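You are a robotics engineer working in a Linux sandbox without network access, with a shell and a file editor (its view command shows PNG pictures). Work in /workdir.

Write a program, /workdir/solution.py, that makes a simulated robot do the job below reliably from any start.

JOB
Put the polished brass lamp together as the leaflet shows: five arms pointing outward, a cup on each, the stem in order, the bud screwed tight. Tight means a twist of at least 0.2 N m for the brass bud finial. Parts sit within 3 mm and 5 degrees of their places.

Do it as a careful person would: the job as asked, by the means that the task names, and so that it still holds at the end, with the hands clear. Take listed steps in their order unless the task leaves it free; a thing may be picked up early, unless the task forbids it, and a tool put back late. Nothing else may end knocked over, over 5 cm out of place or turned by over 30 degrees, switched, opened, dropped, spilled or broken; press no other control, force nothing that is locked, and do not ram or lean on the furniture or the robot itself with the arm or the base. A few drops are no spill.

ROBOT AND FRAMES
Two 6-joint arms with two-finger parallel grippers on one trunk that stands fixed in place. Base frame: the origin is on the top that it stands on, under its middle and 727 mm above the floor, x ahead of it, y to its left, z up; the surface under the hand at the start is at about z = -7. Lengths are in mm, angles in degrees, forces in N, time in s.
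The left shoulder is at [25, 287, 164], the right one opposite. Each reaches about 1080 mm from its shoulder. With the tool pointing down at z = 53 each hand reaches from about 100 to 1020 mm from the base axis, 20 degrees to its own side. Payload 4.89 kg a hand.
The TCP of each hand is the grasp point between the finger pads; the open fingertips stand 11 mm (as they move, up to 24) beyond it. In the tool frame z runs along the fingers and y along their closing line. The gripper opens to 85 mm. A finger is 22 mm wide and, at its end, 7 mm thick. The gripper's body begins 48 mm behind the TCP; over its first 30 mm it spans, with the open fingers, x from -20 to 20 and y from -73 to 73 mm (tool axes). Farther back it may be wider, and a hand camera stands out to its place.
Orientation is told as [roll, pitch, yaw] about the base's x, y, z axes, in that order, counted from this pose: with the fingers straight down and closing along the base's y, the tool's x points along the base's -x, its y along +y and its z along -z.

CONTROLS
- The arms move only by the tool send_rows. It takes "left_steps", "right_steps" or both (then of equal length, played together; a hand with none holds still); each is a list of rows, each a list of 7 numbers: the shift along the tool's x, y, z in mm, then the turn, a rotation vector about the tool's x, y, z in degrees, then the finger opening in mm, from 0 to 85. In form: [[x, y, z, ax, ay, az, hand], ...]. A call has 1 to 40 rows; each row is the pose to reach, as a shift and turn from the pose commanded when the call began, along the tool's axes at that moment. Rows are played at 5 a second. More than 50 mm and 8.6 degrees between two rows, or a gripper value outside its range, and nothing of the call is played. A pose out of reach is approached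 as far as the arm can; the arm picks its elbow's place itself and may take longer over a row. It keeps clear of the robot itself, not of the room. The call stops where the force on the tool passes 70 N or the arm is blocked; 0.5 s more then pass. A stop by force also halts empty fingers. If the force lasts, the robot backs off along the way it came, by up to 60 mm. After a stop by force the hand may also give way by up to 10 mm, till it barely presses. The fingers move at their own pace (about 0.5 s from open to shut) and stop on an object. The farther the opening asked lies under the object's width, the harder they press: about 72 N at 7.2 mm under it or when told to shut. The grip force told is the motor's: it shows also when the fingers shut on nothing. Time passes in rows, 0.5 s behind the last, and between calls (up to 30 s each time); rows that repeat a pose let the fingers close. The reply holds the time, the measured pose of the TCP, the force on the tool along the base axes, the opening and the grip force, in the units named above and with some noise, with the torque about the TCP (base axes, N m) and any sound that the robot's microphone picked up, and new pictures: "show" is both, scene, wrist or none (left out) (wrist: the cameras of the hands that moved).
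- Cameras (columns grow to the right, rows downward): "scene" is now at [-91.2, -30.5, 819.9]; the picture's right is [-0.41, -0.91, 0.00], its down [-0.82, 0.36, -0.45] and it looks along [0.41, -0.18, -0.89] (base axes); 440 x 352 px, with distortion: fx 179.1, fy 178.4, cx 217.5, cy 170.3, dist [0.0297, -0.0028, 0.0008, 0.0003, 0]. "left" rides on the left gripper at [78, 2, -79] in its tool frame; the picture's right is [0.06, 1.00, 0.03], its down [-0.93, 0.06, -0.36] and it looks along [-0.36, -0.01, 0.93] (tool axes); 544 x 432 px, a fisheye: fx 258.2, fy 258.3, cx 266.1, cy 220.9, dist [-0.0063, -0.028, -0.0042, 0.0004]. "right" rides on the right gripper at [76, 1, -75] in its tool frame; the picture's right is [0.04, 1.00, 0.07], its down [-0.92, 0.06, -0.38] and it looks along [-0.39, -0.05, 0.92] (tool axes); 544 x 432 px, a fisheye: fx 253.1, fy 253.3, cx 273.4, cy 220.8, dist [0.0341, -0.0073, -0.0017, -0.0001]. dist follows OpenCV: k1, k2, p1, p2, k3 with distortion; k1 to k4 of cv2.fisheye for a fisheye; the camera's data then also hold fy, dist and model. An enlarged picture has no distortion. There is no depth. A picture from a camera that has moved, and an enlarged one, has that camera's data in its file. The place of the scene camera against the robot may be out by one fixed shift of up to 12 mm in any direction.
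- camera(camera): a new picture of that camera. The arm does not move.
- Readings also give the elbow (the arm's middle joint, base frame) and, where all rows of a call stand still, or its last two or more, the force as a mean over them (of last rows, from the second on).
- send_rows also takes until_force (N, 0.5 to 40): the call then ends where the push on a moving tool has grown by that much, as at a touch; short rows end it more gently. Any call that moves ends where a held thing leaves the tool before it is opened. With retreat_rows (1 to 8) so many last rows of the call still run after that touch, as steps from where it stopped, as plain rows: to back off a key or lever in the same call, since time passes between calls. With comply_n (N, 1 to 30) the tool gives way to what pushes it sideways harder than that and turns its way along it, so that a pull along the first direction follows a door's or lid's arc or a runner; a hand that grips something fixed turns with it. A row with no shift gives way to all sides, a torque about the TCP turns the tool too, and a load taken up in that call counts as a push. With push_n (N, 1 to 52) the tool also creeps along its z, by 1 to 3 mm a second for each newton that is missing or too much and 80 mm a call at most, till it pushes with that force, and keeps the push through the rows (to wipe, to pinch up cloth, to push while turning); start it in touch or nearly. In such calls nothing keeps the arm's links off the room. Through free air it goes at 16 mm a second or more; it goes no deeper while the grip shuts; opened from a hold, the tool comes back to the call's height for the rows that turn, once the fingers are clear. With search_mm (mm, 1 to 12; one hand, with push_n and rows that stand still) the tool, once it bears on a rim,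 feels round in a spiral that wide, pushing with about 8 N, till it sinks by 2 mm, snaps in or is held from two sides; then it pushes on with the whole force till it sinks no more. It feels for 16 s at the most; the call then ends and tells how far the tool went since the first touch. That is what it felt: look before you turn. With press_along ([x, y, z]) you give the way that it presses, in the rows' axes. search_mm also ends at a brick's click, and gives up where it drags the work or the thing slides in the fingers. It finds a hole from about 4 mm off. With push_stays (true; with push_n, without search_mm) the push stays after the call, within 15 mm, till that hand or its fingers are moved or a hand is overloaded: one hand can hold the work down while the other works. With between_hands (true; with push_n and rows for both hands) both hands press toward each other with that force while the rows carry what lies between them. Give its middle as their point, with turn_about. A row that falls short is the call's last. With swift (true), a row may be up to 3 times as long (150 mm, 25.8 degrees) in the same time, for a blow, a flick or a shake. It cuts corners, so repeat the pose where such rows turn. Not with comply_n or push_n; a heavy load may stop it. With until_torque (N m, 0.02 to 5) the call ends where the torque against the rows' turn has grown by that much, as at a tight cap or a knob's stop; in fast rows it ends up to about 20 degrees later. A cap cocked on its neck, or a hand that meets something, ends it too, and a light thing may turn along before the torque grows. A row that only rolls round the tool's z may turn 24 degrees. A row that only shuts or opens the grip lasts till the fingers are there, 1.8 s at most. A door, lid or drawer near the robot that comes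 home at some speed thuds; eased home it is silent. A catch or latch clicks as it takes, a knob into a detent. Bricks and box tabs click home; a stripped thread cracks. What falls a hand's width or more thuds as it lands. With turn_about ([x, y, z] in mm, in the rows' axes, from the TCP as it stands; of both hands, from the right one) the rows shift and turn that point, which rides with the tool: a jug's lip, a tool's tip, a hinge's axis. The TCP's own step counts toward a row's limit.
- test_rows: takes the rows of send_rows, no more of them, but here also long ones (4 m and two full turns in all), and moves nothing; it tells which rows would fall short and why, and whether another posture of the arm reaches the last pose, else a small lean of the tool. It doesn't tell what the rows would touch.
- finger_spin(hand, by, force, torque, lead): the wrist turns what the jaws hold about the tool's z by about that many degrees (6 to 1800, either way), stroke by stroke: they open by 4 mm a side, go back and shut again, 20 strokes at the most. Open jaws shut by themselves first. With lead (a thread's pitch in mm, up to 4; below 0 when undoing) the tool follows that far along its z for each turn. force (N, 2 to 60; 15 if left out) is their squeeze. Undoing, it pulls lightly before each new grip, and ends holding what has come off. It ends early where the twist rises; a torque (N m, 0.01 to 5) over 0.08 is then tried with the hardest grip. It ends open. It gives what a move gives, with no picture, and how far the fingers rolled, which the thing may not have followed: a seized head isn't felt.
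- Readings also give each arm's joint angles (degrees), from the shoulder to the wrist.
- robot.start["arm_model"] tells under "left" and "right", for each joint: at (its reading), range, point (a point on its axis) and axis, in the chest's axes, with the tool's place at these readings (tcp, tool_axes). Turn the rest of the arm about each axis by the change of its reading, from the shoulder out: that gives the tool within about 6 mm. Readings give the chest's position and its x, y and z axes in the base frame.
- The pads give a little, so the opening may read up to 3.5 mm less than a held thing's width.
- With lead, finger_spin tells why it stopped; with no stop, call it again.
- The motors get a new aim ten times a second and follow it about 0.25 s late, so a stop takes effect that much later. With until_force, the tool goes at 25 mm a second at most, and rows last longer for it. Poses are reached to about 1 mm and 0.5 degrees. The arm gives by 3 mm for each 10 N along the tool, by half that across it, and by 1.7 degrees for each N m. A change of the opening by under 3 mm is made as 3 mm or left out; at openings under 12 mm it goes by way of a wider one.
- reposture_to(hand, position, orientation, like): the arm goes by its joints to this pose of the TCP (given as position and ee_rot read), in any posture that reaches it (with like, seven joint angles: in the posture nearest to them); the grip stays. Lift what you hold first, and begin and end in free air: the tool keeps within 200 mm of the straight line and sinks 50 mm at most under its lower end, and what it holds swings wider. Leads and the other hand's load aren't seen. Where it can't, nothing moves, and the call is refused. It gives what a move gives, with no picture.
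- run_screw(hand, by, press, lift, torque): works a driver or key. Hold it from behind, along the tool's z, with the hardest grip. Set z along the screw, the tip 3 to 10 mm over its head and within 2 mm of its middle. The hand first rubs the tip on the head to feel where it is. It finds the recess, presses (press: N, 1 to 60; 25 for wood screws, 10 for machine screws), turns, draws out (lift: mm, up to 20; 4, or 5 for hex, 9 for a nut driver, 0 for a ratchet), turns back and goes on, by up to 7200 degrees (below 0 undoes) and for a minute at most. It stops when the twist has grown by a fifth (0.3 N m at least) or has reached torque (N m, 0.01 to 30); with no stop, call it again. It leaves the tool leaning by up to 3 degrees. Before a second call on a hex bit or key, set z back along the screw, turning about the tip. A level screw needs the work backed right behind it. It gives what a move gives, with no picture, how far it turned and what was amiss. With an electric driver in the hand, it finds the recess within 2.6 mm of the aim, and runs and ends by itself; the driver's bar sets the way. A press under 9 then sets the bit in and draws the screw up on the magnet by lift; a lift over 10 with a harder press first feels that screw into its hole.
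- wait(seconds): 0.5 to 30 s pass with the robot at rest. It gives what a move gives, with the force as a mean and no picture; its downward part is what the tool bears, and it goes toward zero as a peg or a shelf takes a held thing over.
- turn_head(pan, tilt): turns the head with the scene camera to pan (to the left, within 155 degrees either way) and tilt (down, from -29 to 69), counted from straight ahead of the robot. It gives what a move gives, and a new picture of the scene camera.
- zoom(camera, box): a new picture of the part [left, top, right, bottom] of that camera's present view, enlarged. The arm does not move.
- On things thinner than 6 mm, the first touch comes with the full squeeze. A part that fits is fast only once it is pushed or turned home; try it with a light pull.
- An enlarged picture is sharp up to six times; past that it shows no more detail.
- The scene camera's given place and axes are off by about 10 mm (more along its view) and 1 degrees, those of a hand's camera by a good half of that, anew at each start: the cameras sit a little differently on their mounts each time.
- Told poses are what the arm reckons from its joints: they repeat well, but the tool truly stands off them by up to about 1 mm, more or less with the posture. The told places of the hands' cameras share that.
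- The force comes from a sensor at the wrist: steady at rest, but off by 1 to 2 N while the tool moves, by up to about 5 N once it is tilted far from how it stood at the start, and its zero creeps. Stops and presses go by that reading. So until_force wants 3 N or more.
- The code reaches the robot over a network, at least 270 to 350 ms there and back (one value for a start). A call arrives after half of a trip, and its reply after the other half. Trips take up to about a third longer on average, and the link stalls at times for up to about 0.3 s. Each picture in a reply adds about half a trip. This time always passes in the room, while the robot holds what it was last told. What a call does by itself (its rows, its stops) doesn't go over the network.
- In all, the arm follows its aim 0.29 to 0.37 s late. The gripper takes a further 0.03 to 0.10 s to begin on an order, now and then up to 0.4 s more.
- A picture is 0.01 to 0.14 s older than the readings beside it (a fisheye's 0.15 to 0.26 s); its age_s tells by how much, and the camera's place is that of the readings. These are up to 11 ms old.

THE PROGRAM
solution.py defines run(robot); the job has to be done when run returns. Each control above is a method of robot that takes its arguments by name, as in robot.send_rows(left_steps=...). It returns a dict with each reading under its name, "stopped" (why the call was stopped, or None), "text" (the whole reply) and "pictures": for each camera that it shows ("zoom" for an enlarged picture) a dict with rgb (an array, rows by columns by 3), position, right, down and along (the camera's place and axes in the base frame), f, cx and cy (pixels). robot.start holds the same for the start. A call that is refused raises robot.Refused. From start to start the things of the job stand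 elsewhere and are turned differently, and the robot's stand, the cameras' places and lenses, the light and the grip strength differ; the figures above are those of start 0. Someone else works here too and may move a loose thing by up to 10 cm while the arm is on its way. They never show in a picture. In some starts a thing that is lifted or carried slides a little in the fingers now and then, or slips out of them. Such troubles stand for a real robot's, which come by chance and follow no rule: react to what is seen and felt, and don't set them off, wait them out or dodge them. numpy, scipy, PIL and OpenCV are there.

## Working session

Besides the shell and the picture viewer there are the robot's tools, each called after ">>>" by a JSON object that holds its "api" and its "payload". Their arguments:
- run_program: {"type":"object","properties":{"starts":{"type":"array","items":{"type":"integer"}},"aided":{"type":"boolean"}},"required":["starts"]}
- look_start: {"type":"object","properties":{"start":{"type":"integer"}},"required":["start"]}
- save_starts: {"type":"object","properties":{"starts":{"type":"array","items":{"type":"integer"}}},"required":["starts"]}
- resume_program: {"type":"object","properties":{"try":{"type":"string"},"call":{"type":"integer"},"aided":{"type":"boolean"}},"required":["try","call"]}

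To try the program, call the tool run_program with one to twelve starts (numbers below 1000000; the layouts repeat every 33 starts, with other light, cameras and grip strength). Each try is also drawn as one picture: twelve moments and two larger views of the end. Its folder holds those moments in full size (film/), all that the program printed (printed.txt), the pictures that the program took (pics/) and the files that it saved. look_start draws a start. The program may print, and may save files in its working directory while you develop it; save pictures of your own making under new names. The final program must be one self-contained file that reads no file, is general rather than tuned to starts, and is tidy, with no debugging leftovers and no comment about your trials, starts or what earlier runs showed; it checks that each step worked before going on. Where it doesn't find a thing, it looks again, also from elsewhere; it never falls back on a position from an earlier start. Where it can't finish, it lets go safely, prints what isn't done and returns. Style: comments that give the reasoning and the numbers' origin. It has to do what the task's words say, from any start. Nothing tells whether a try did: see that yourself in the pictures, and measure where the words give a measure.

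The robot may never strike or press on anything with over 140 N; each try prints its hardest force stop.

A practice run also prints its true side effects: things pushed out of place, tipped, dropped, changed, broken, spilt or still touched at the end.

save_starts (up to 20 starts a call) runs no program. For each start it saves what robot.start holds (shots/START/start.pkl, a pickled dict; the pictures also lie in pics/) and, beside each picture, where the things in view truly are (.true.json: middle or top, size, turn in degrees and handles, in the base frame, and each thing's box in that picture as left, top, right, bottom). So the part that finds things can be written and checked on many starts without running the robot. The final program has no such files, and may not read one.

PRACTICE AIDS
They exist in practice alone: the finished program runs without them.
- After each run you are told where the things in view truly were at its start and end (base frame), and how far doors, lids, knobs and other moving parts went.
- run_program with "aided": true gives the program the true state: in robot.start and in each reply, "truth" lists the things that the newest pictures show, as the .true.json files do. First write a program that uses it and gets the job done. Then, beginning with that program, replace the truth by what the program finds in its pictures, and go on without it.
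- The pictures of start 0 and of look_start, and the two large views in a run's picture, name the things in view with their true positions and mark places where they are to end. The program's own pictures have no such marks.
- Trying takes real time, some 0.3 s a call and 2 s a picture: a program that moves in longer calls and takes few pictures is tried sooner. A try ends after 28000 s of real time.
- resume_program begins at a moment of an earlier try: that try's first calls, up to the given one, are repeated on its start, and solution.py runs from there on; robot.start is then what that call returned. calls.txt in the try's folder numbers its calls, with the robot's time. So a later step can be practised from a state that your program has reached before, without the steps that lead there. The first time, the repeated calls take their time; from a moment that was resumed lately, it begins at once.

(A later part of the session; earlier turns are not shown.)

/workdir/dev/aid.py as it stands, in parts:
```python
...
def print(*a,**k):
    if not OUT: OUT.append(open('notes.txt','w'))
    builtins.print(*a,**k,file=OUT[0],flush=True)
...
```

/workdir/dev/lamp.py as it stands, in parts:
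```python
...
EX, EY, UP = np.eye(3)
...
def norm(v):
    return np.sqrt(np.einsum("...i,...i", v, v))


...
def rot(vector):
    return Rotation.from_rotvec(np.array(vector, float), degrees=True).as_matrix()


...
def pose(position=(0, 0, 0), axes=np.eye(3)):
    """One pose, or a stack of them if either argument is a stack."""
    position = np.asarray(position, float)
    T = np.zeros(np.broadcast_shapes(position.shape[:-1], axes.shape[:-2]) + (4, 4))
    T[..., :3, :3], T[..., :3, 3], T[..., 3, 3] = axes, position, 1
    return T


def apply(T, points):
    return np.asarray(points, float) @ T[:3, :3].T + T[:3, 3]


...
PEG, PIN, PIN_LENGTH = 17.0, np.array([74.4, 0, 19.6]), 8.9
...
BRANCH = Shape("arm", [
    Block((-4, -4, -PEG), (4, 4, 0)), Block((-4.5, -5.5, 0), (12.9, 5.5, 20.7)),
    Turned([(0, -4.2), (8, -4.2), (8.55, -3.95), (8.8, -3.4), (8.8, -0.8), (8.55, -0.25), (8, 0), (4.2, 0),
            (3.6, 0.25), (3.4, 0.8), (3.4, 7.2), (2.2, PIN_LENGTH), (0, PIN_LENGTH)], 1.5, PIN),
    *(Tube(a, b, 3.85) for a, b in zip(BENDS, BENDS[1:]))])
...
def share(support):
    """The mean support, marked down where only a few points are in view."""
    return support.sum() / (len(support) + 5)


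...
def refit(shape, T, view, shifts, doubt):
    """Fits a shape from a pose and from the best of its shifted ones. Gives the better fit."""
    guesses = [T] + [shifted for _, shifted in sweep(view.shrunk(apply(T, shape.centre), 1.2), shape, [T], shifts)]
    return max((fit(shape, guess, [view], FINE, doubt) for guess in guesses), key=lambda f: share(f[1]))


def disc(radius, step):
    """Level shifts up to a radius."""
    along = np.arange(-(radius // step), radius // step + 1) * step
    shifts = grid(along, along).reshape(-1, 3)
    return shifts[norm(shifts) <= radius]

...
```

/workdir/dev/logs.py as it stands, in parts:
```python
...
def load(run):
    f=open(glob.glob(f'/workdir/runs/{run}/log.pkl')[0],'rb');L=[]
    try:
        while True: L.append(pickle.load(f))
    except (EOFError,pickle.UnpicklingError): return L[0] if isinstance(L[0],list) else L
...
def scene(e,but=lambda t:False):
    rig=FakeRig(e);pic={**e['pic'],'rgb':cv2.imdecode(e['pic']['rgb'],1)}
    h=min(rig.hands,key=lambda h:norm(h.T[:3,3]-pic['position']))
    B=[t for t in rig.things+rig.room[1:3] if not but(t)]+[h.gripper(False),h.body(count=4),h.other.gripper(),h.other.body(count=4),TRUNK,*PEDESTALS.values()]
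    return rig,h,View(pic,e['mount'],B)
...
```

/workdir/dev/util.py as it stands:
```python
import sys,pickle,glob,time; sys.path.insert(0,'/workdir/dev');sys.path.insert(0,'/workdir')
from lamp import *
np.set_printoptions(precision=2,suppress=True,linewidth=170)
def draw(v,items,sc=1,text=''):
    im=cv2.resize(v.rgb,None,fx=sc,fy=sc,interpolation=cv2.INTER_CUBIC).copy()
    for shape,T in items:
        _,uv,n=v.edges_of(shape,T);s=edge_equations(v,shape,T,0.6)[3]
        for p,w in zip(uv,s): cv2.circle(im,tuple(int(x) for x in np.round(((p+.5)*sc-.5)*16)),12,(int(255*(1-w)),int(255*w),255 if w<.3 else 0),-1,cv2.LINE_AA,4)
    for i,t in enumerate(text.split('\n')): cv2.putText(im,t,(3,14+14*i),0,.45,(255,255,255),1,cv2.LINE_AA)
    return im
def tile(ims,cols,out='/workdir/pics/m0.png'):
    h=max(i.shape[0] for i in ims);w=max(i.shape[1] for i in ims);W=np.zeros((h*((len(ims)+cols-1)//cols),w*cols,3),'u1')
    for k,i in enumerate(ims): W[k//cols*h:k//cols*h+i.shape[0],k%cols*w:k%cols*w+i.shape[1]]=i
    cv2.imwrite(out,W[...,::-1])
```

```bash
cd /workdir && cat src/60_work.py
```

```text
# ----------------------------------------------------------------------------
# Handling the parts.
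# ----------------------------------------------------------------------------


class Grip(collections.namedtuple("Grip", "point width inset slack", defaults=[3])):
    """Where a part is held: a `point` where it is `width` (give or take `slack`) wide, `inset` from the fingertips."""

    @property
    def opening(self):
        return min(self.width + 11, 85)


GRIPS = {BRANCH: Grip((4.4, 0, 14.5), 12, 8.5), BELL: Grip((0, 0, 8.5), 40, 5.5), BALL: Grip((0, 0, 14), 38, 8),
         COLUMN: Grip((0, 0, 48), 30, 8.5), BOWL: Grip((0, 0, 26), 20, 9), COLLAR: Grip((0, 0, 10), 32, 7),
         BUD: Grip((0, 0, 35), 30, 8), CUP: Grip((0, 0, 22), 40, 8.5), FOOT: Grip((0, 0, 235), 8, 18)}
UPTURNED_CUP = Grip((0, 0, 16.5), 40, 5.5)   # its rim is on the ground
# A fallen branch lies on a face that it is otherwise held by, so the block's upper corner is taken
# lengthwise. Held by the plate or the tube it swings too easily to be fitted, but can be moved.
BY_THE_CORNER = [Grip((4.2, y, 18), 17.4, 2.8) for y in (-2.8, 2.8)]
BY_THE_PLATE = Grip(PIN - 2.1 * UP, 17.6, 5.5)
BY_THE_TUBE = Grip((0, 0, 0), 12, 3, 7)

# A pitch leans the hand off the part's axis, with the camera high if positive. These are
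# the ones that keep the palm off the rod and the fingers off the parts below, the best first.
TO_FIT = {BRANCH: (-24, -30, -17, -40, 42, 50, -50), BELL: (-38, -44, 58), BALL: (-38, -44, 58),
          COLUMN: (0, -20, 20, -40, 45, -50), BOWL: (0, -15, 15), COLLAR: (0, -15, 15, -30, 30), BUD: (0,),
          CUP: (0, -15, 15, -30, 30, -45, 45)}
TO_STAND = (0, -15, 15, -30, 30, -45, 45, -55, 55, 65, 75)              # for standing a part on the bench
TO_LAY = (90, -90, 70, -70, 110, -110, 50, -50, 135, -135, 125, -125)   # for laying it on its side

REACH_TIME = 7.5   # s from the last look at a part until the fingers are shut on it
ADRIFT = 30        # mm of margin round a held part that cannot be made out in the fingers

# Where to try next if a part stands flat on a rim. Chamfers catch from about 1 mm off.
PECKS = [radius * rot((first + turn) * UP) @ EX for radius, first in ((1, 0), (2, 30), (3.3, 0))
         for turn in (0, 180, 60, 240, 120, 300)]

Plan = collections.namedtuple("Plan", "cost hand part pitch take")


def grasps(grip, T, pitch, turns=np.arange(0, 360, 15)):
    """Tool poses that hold a part with this pitch, from the given sides."""
    axes = T[:3, :3] @ rot(np.outer(turns, UP)) @ rot(pitch * EY) @ DOWN
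    # Leaning pads take the part near their lower corner, which keeps that corner off the ground.
    across = np.clip(-2 * axes[:, 2, 0], -1, 1) * min(11 - grip.inset, 7)
    return pose(apply(T, grip.point), axes) @ pose(-np.outer(across, EX) - (fingertip(grip.width) - grip.inset) * UP)


def way_to_take(hand, part, pitch, berth, opening=None):
    """The best Way to pick a part up with this pitch, or None. With no pitch, it is pinched anyhow round its middle."""
    shape, sides = part.shape, np.arange(0, 360, 15)

    def way(grip, pairs):
        loads = [Thing(shape, inv(tool) @ T, grip=grip) for tool, T in pairs]
        return hand.way_to(np.array(pairs)[:, 0], opening or grip.opening, loads, 40, berth, part)

    if pitch is None:
        grip, places = Grip((0, 0, 0), 2 * shape.radius, 6, 2 * shape.radius - 12), [(part.centre, sides)]
        if shape is BRANCH:
            bends = apply(part.T, BENDS)
            grip, places = BY_THE_TUBE, [((a + b) / 2, heading(b - a) + sides[::12]) for a, b in zip(bends, bends[1:])]
        ways = (way(grip, [(tool, part.T) for place, turns in places for tool in grasps(grip, pose(place), lean, turns)])
                for lean in (0, 20, -20, 40, -40))
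        return next(filter(None, ways), None)
    grip, ends = GRIPS[shape], [part.T]
    if shape in TWO_ENDED:
        ends.append(nudge(part.T, np.r_[0, 0, 0, 180 * EX], shape.centre))
    elif shape is CUP and angle(part.axis, UP) > 150:
        grip = UPTURNED_CUP
    elif shape is BRANCH:
        by_the_block = way(grip, [(tool, part.T) for tool in grasps(grip, part.T, pitch, [180 * (pitch < 0)])])
        if by_the_block or part.pegged:
            return by_the_block
        if abs(pitch) <= 55:
            upper = int(part.T[2, 1] > 0)
            grip = BY_THE_CORNER[upper]
            return way(grip, [(tool, part.T) for tool in grasps(grip, part.T, pitch, [90 if upper == (pitch > 0) else -90])])
        grip = BY_THE_PLATE
    # The sides are counted from the highest one.
    return way(grip, [(tool, T) for T in ends for tool in grasps(grip, T, pitch, heading(T[2]) + sides)])


def way_to_put(hand, load, goal, rise, berth=0.3):
    """The best Way to bring a load to a pose, turned anyhow about its axis unless it is a branch, or None."""
    turns = [0] if load.shape is BRANCH else np.arange(0, 360, 10)
    poses = goal @ pose(axes=rot(np.outer(turns, UP))) @ inv(load.T)
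    return hand.way_to(poses, load.grip.opening - 2, [load] * len(poses), rise, berth)


def plan_move(rig, parts, goal, rise, pitches, berth):
    """The best Plan for a hand to pick up one of the parts so that it can bring it to the goal, or None."""
    plans = []
    for rank, pitch in enumerate(pitches):
        for hand in rig.workers:
            takes = [(take, part) for part in parts if (take := way_to_take(hand, part, pitch, berth))]
            if takes:
                take, part = min(takes, key=lambda pair: pair[0].cost)
                with rig.without(part):
                    if put := way_to_put(hand, take.load, goal, rise):
                        plans.append(Plan(take.cost + put.cost + 10 * rank, hand, part, pitch, take))
        if any(plan.cost < 250 + 100 * rank for plan in plans):   # good enough
            break
    return min(plans, key=lambda plan: plan.cost, default=None)


def look_again(hand, part):
    """Measures a loose part anew, from elsewhere if need be. Gives how far it has moved; forgets it if it is gone."""
    rig, shape, before = hand.rig, part.shape, part.centre
    for attempt in range(3):
        if attempt:
            eyes = around(before, [240], [50, 65])
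            hand = rig.face(before, eyes, rig.random.uniform(0, 150, len(eyes)), [part])
            if not hand:
                break
        view = hand.look(before, shape.radius + 25, [part])
        raised = not on_ground(rig.bench, part)
        if shape is BRANCH and not part.pegged:   # it is long enough to show how far off it is
            T, support = fit_propped(shape, fit_propped(shape, part.T, view)[0], view)
            if rig.room[0].distance(apply(T, shape.skin)).min() < -2.5:   # unless too little of it is in view
                T, support = fit_lying(rig.bench, shape, part.T, view, 3)
        elif raised:
            T, support = refit(shape, part.T, view, disc(6, 0.8), (2, 2, 0.03 if part.pegged else 2, 2, 2, 2))
        else:
            T, support = fit_lying(rig.bench, shape, part.T, view, 5 * (1 < angle(part.axis, UP) < 179))
        note("again", view, best=(shape.name, T), moved=apply(T, shape.centre) - part.centre, share=share(support), in_view=view.part_in_view(shape, T))
        if share(support) > (0.45 if shape is BRANCH else 0.62):
            part.T = T
            return part.centre - before
        wider = hand.look(before, shape.radius + 55, [part])
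        if near := recognise(rig, wider, before, 45, [shape], [part], [shape] * raised):
            part.T = near.T
            return part.centre - before
        if view.part_in_view(shape, part.T) > 0.7 and attempt:
            break
    rig.lose(part)
    raise Trouble(f"the {shape.name} is no longer where it was seen")


def close_on(hand, part, tool, load):
    """Feels its way down to a tool pose and shuts the fingers on the part, which is the `load` in that frame."""
    name, opening = part.shape.name, hand.opening
    if hand.feel(hand.straight(tool, 5), 7) > 4.5:   # short by less, the pads still get a hold
        raise Trouble(f"the fingers met something over the {name}")
    load = Thing(part.shape, inv(hand.T) @ tool @ load.T, grip=load.grip)
    gap = hand.grip(0)
    note("gripped", None, gap=gap, F=hand.read("ft_force"), off=(inv(tool) @ hand.T)[:3, 3])
    if abs(gap - load.grip.width) > load.grip.slack:
        hand.grip(opening)
        raise Trouble(f"the fingers shut to {gap:.0f} mm, which is not the {name}'s width")
    hand.rig.forget(part)
    hand.held = load


def pick(plan):
    """Picks a part up and lifts it clear."""
    _, hand, part, pitch, take = plan
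    note("pick", None, side=hand.side, part=part.shape.name, T=take.T, out=take.out, cost=plan.cost, pitch=pitch)
    rig, grasp, hand.opening = hand.rig, inv(part.T) @ take.T, take.opening
    hand.go(take.q, take.load)
    moved, tool = look_again(hand, part), part.T @ grasp
    if norm(moved) > 4 or angle(tool[:3, :3].T, take.T[:3, :3].T).max() > 6:
        # A round part on its side may creep on for minutes. It is then met farther on, with the jaws wide.
        since = rig.reading["time"]
        speed = 1 / (rig.call("wait", seconds=2)["time"] - since) * look_again(hand, part) * (1, 1, 0)
        note("speed", None, v=speed)
        rolling = norm(speed) > 0.6
        part.T = pose(rolling * REACH_TIME * speed) @ part.T
        take = rolling and way_to_take(hand, part, pitch, 1, 85) or way_to_take(hand, part, pitch, 1)
        if not take:
            raise Trouble(f"the {part.shape.name} lies otherwise than was thought")
        tool, hand.opening = take.T, take.opening
    hand.go(take.q, take.load)   # the look may have taken it away
    hand.way_out = pose(take.out) @ tool
    hand.move(hand.way_out)
    try:
        close_on(hand, part, tool, take.load)
    except Trouble:
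        if on_ground(rig.bench, part):   # it has been moved, or was taken for another part
            rig.lose(part)
        raise
    hand.withdraw()


def side_on(branch):
    """Places to see a branch from the side, and what each one costs for being off square."""
    eyes = around(branch.centre, [300, 420, 540], [15, 32],
                  heading(branch.T[:, 0]) + np.add.outer((90, -90), (-44, -22, 0, 22, 44)).ravel())
    return eyes, 400 * (1 - np.abs(unit(eyes - branch.centre) @ branch.T[:3, 1])) + 0.5 * norm(eyes - branch.centre)


def measure_held(hand):
    """Measures how the part sits in the fingers. Gives how far that is from what was thought, in mm."""
    rig, held, tool = hand.rig, hand.held, hand.T
    shape, axes, thought = held.shape, tool[:3, :3], Thing(held.shape, tool @ held.T)
    centre, pinch = thought.centre, apply(thought.T, held.grip.point)
    # The pads leave it free only to slide along them and to swing about the closing line.
    swung = pose(pinch, rot(np.outer(np.arange(-90, 91, 3), axes[:, 1]))) @ pose(-pinch) @ thought.T

    def search(view, slides, doubt):
        guesses = [thought.T] + [T for _, T in sweep(view.shrunk(centre, 1.2), shape, swung, slides)[:3]]
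        fits = [fit(shape, T, [view], FINE[1:], doubt, axes) for T in guesses]
        best = max(fits, key=lambda f: share(f[1]))
        return best if share(best[1]) > max(share(fits[0][1]) + 0.08, 0.4) else fits[0]   # a change has to be plain

    view, slides = hand.look(centre, shape.radius + 15, [held]), disc(20, 1) @ axes.T[[0, 2, 1]]
    if held.grip is not GRIPS[BRANCH]:
        T, support = search(view, slides, (1, 0.5, 1, 1, 3, 1))
        held.margin = ADRIFT * (share(support) < 0.25)
    elif hand.other in rig.workers and rig.face(centre, *side_on(thought), hands=[hand.other], beside=True):
        # The hand's own camera sees a branch end on, so the other one measures it. The two
        # arms' reckonings differ by up to 1.5 mm: only what goes beyond that is a slide.
        side_view = hand.other.look(centre, shape.radius + 25, [held])
        T, support = search(side_view, slides, (2, 0.5, 2, 0.5, 3, 0.5))
        slid = apply(T, held.grip.point) - pinch
        note("side", side_view, best=(shape.name, T), moved=slid, turn=rotvec(T[:3, :3] @ thought.T[:3, :3].T) @ axes, share=share(support), n=len(support))
        held.margin = ADRIFT * (share(support) < 0.25 and len(support) > 60)
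        T = pose(-min(norm(slid), 1.5) * unit(slid)) @ T if share(support) > 0.4 else thought.T
        T, support = fit(shape, T, [view], FINE[3:], (0.2, 0.5, 0.2, 0.5, 0.2, 0.5), axes)
    else:   # end on, only a slide straight down can be told from a swing
        swung = swung[26:35]
        T, support = search(view, np.outer(np.arange(-12, 3), UP), (0.4, 0.5, 0.4, 0.5, 1, 0.5))
    note("held", view, best=(shape.name, T), moved=(apply(T, shape.centre) - centre) @ axes, turn=rotvec(T[:3, :3] @ thought.T[:3, :3].T) @ axes, share=share(support), gap=hand.read("finger_gap"))
    before, held.T = apply(held.T, shape.skin), inv(tool) @ T
    return norm(apply(held.T, shape.skin) - before).max()


def bring(hand, goal, rise):
    """Carries the held part to over a goal, and measures it there. Gives the Way down."""
    for _ in range(3):
        # It never sits quite as planned, which may use up the spare in the hand's girth.
        put = way_to_put(hand, hand.held, goal, rise) or way_to_put(hand, hand.held, goal, rise, -1.5)
        if not put:
            raise NoWay(f"the {hand.held.shape.name} cannot be put there as it is held")
        hand.go(put.q)
        slid = measure_held(hand)
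        if hand.held.margin:
            raise Trouble(f"the {hand.held.shape.name} cannot be made out in the fingers")
        if slid < 2.5:
            hand.way_out = hand.aim
            return put
    raise Trouble(f"the {hand.held.shape.name} keeps sliding in the fingers")


def tool_for(hand, goal):
    """The tool pose, near the present one, that has the held part at the goal."""
    now = hand.aim @ hand.held.T
    if hand.held.shape is not BRANCH:
        goal = pose(goal[:3, 3], axes_along(goal[:3, 2], now[:3, 0]))
    return goal @ inv(hand.held.T)


def lower_onto(hand, seat, entry, rests=True):
    """Lowers the held part to its seat; its guide (socket, rod or pin) begins `entry` mm higher.

    Where it meets the rim, it is lifted and tried a little aside: sliding it about on the rim
    would drag the lamp, which moves at about 5 N. If it `rests` on the seat, that has to be felt.
    """
    home, up, pecks = tool_for(hand, seat), seat[:3, 2], itertools.cycle(PECKS @ seat[:3, :3].T)
    name, end, offset, entered = hand.held.shape.name, -3.5 * rests, np.zeros(3), None

    def over(height):
        return pose(offset + height * up) @ home

    height = entry + 4
    hand.move(over(height), 20)
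    free = hand.read("ft_force")
    for _ in range(len(PECKS) + 1):
        if height > entry - 4:
            height = hand.feel(hand.straight(over(max(entry - 7, end)), 1.5), 6) + max(entry - 7, end)
        if height < entry - 4:   # on the guide, where a firmer push overcomes any binding
            entered = offset if entered is None else entered
            height = hand.feel(hand.straight(over(end), 4), 16) + end
        push = (hand.read("ft_force") - free) * (1, 1, 0)
        note("peck", None, height=height, entry=entry, offset=offset, F=hand.read("ft_force") - free, at=(hand.T - over(height))[:2, 3])
        if rests and height < end + 0.6:
            raise Trouble(f"the {name} missed its seat")
        if height < 3.2:
            return hand.move(over(height))   # takes the push off
        if norm(push) > 0.8:   # a chamfer or the guide's flank shows the way
            offset = offset + 0.6 * unit(push)
        else:   # flat on the rim, or on the narrow step where the rod's thread ends
            offset = next(pecks) if entered is None else entered + 0.8 * unit(next(pecks))
        hand.move(pose((height + 2.5 - (hand.aim - home)[:3, 3] @ up) * up) @ hand.aim)
        height += 2.5
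        hand.move(over(height))
    raise Trouble(f"the {name} does not go down to its seat")


def let_go(hand, put, T):
    """Opens the fingers and leaves the part, which is expected to come to rest at the pose T. Gives the part."""
    part, hand.held = Thing(put.load.shape, T), None
    hand.rig.things.append(part)
    hand.grip(put.opening)
    return part


def set_down(hand, goal):
    """Puts the held part on the bench, or a branch into the rack."""
    put = bring(hand, goal, 45)
    tool = tool_for(hand, goal)
    hand.move(pose(put.out) @ tool)
    if Thing(hand.held.shape, goal).pegged:
        lower_onto(hand, goal, PEG)
    elif hand.feel(hand.straight(pose(-4 * UP) @ tool, 4), 5) > 10:
        raise Trouble(f"the {hand.held.shape.name} met something over the bench")
    let_go(hand, put, goal)
    hand.withdraw()


def free_spots(rig, shape, axes=None):
    """Poses with room all round for a part, upright or else lying like `axes`: the roomiest and handiest first."""
    if shape is BRANCH and axes is None:
        poses = [hole @ pose(axes=rot(turn * UP)) for turn in (0, 180) for hole in rig.holes.values()]
        return [T for T in poses if all(t.distance(apply(T, shape.skin)).min() > 8 for t in rig.things)]
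    plan = grid(np.arange(-110, 251, 20), np.arange(-760, 301, 20)).reshape(-1, 3)
    plan = plan[np.abs(box_distance(plan[:, :2], MAT.low[:2], MAT.high[:2])) >= max(40, shape.radius + 5)]
    spots = apply(rig.bench, plan)
    spots[:, 2] -= height_over_ground(rig.bench, spots)
    room = np.min([t.distance(spots + z * UP) - 50 * (t.shape is FOOT)   # the branches will stand out over it
                   for t in rig.room[1:] + rig.things + [TRUNK] for z in (15, 100)], 0)
    stretch = np.abs([norm(spots - hand.shoulder.T[:3, 3]) - 560 for hand in rig.workers])
    costs = 3 * np.maximum(110 - room, 0) + 0.3 * stretch.mean(0) + rig.whims(len(spots))
    costs[room < max(55, shape.radius + 15)] = np.inf
    ways, poses = [np.eye(3)] if axes is None else rot(np.outer(np.arange(0, 360, 60), UP)) @ axes, []
    for _ in range(8):
        if np.isfinite(costs).any():
            spot = spots[costs.argmin()]
            costs[norm(spots - spot) < 90] = np.inf
            poses += [pose(spot - np.r_[way[:2] @ shape.centre, (shape.skin @ way[2]).min()], way) for way in ways]
    return poses


def shift(rig, part, berth, axes, wanted):
    """Moves a part to a free spot where it is `wanted`, upright or lying. Tells whether there was a way to."""
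    pitches = [pitch for pitch in (TO_STAND if axes is None else TO_LAY)
               if any(way_to_take(hand, part, pitch, berth) for hand in rig.workers)]
    with rig.without(part):
        spots = free_spots(rig, part.shape, axes) if pitches else []
    for spot in spots:
        plan = plan_move(rig, [part], spot, 45, pitches, berth)
        with rig.without(part):
            good = plan and wanted(Thing(part.shape, spot))
        if good:
            pick(plan)
            set_down(plan.hand, spot)
            return True
    return False


def lay_elsewhere(rig, part, berth, wanted):
    """Lays a part that isn't upright on its side on a free spot, where it is `wanted` or can be stood up from."""
    def helps(moved):
        pitches = [pitch for pitch in (45, -45) if any(way_to_take(hand, moved, pitch, 3) for hand in rig.workers)]
        return pitches and (wanted(moved) or any(plan_move(rig, [moved], spot, 45, pitches, 3)
                                                 for spot in free_spots(rig, part.shape)))

    tilt = angle(part.axis, UP)
    if part.shape is BRANCH:   # it rests on its block, its bend and its plate, 7 degrees off flat
        return not part.pegged and shift(rig, part, berth, rot(np.copysign(83, part.T[2, 1]) * EX), helps)
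    if tilt < 30 or tilt > 150 and part.shape in TWO_ENDED:
        return False
    return shift(rig, part, berth, part.T[:3, :3] if tilt < 130 else rot(90 * EX), helps)


def lay_down(hand):
    """Lowers the held part onto a free spot, however it hangs in the fingers. It then has to be found anew."""
    rig, held = hand.rig, hand.held
    turns = rot(np.outer(np.arange(0, 360, 30), UP))
    for spot in free_spots(rig, BOWL):   # room for the bowl is room for any part
        # With the TCP 30 mm up, the fingertips just clear the bench.
        tools = pose(spot[:3, 3] + 30 * UP, np.vstack([turns @ hand.aim[:3, :3], turns @ DOWN]))
        if put := hand.way_to(tools, held.grip.opening, [held] * len(tools), 45, 3):
            hand.go(put.q)
            hand.way_out = hand.aim
            hand.feel(hand.straight(put.T, 4), 5)
            hand.held, rig.lost_at = None, spot[:3, 3]
            hand.grip(put.opening)
            return hand.withdraw()
    raise NoWay(f"there is no place to put the {held.shape.name} down")


def put_aside(hand):
    """Frees a hand: sets what it holds down upright, or else as it hangs."""
    with contextlib.suppress(Trouble):
        for spot in [] if hand.held.margin else free_spots(hand.rig, hand.held.shape):
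            if way_to_put(hand, hand.held, spot, 45):
                return set_down(hand, spot)
    hand.withdraw()
    if hand.held:
        lay_down(hand)


def lift_out(rig, part):
    """Gets a part out of a corner where no proper grip reaches it. Tells whether there was a way to."""
    for hand in [] if part.shape is BOWL else rig.workers:   # the bowl is wider than the jaws
        if take := way_to_take(hand, part, None, 1):
            pick(Plan(take.cost, hand, part, None, take))
            lay_down(hand)
            survey(rig, 6)
            return True
    return False


def move_away(rig, part, wanted=lambda moved: True):
    """Moves a part to a free spot, in the best way that there is. Tells whether there is one."""
    return any(shift(rig, part, berth, None, wanted) or lay_elsewhere(rig, part, berth, wanted)
               for berth in (3, 1)) or lift_out(rig, part)


def fetch(lamp, shape, goal, rise):
    """Gets a part of this shape into a hand, held so that it can go to the goal. Gives that hand.

    A part that cannot be taken so where it lies is first moved to a free spot;
    if it cannot be taken at all, its neighbours are.
    """
    rig = lamp.rig

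    def direct(*parts, berth=3):
        return plan_move(rig, parts, goal, rise, TO_FIT[shape], berth)

    for berth in (3, 3, 3, 1, 1, 1):
        # A fallen branch, which suits only some sockets, comes first; then those that the lamp will grow over.
        parts = sorted(lamp.loose(shape), key=lambda part: (part.pegged, norm((part.T - lamp.foot.T)[:2, 3])))
        if not parts:
            raise Trouble(f"no loose {shape.name} can be found")
        for some in [[part] for part in parts] if shape is BRANCH else [parts]:
            if plan := direct(*some, berth=berth):
                pick(plan)
                return plan.hand
        if not any(move_away(rig, part, direct) for part in parts):
            neighbours = sorted(lamp.loose(*STEM, BUD, CUP), key=lambda t: t.distance(parts[0].centre))
            any(move_away(rig, t) for t in neighbours if t not in parts and t.distance(parts[0].centre) < 90)
    if not parts[0].pegged:   # it may have been seen wrongly, or have rolled on
        rig.lose(parts[0])
    raise Trouble(f"the {shape.name} cannot be got at")
```

```bash
cd /workdir/dev && cat > t37.py <<'E'
from logs import *
r=np.random.default_rng(0);W=[];G=[]
for run in sys.argv[1:]:
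  for e in load(run):
    if e['tag']=='pin':
        T=e['best'][1]
        rig,h,v=scene(e,lambda t:t.shape is BRANCH and norm((t.T-T)[:3,3])<10)
        G.append((e['share'],norm(e['moved'])))
        for d in (12,15,20,40):
            a=r.uniform(0,360);T0=pose(rot(a*UP)@EX*d)@T
            T1,s=refit(BRANCH,T0,v,disc(9,0.8),(1.5,1.5,0.2,1,1,2))
            err=norm(apply(T1,PIN)-apply(T,PIN))
            if err>1.5: W.append((share(s),d,norm(apply(T1,PIN)-apply(T0,PIN)),err,len(s)))
W=np.array(sorted(W,reverse=True));print(len(W));print(W[:12].round(2));G=np.array(sorted(G));print(G[:10].T.round(2),np.sort(G[:,1])[-8:])
E
timeout 550 python3 t37.py $(cd ../runs; ls -d 034_start* 032_start*)
```

```text
136
[[  0.57  12.    10.4    1.67 140.  ]
 [  0.44  12.    10.2    2.19 162.  ]
 [  0.43  12.     8.3    3.77 146.  ]
 [  0.42  12.     9.08   3.63 184.  ]
 [  0.41  12.    10.41   2.32 127.  ]
 [  0.4   12.     9.96   2.91 156.  ]
 [  0.39  12.     9.6    4.05 162.  ]
 [  0.37  20.     7.44  16.89 160.  ]
 [  0.37  12.    10.5    1.91 171.  ]
 [  0.37  12.     9.69   3.63 144.  ]
 [  0.36  12.    10.05   2.8  136.  ]
 [  0.35  12.    10.32   1.84 160.  ]]
[[0.6  0.62 0.63 0.67 0.68 0.69 0.71 0.72 0.72 0.72]
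 [0.29 0.41 0.52 0.2  0.48 0.92 1.01 1.72 1.2  0.55]] [1.72 1.75 2.07 2.09 2.2  2.21 2.37 2.52]
```

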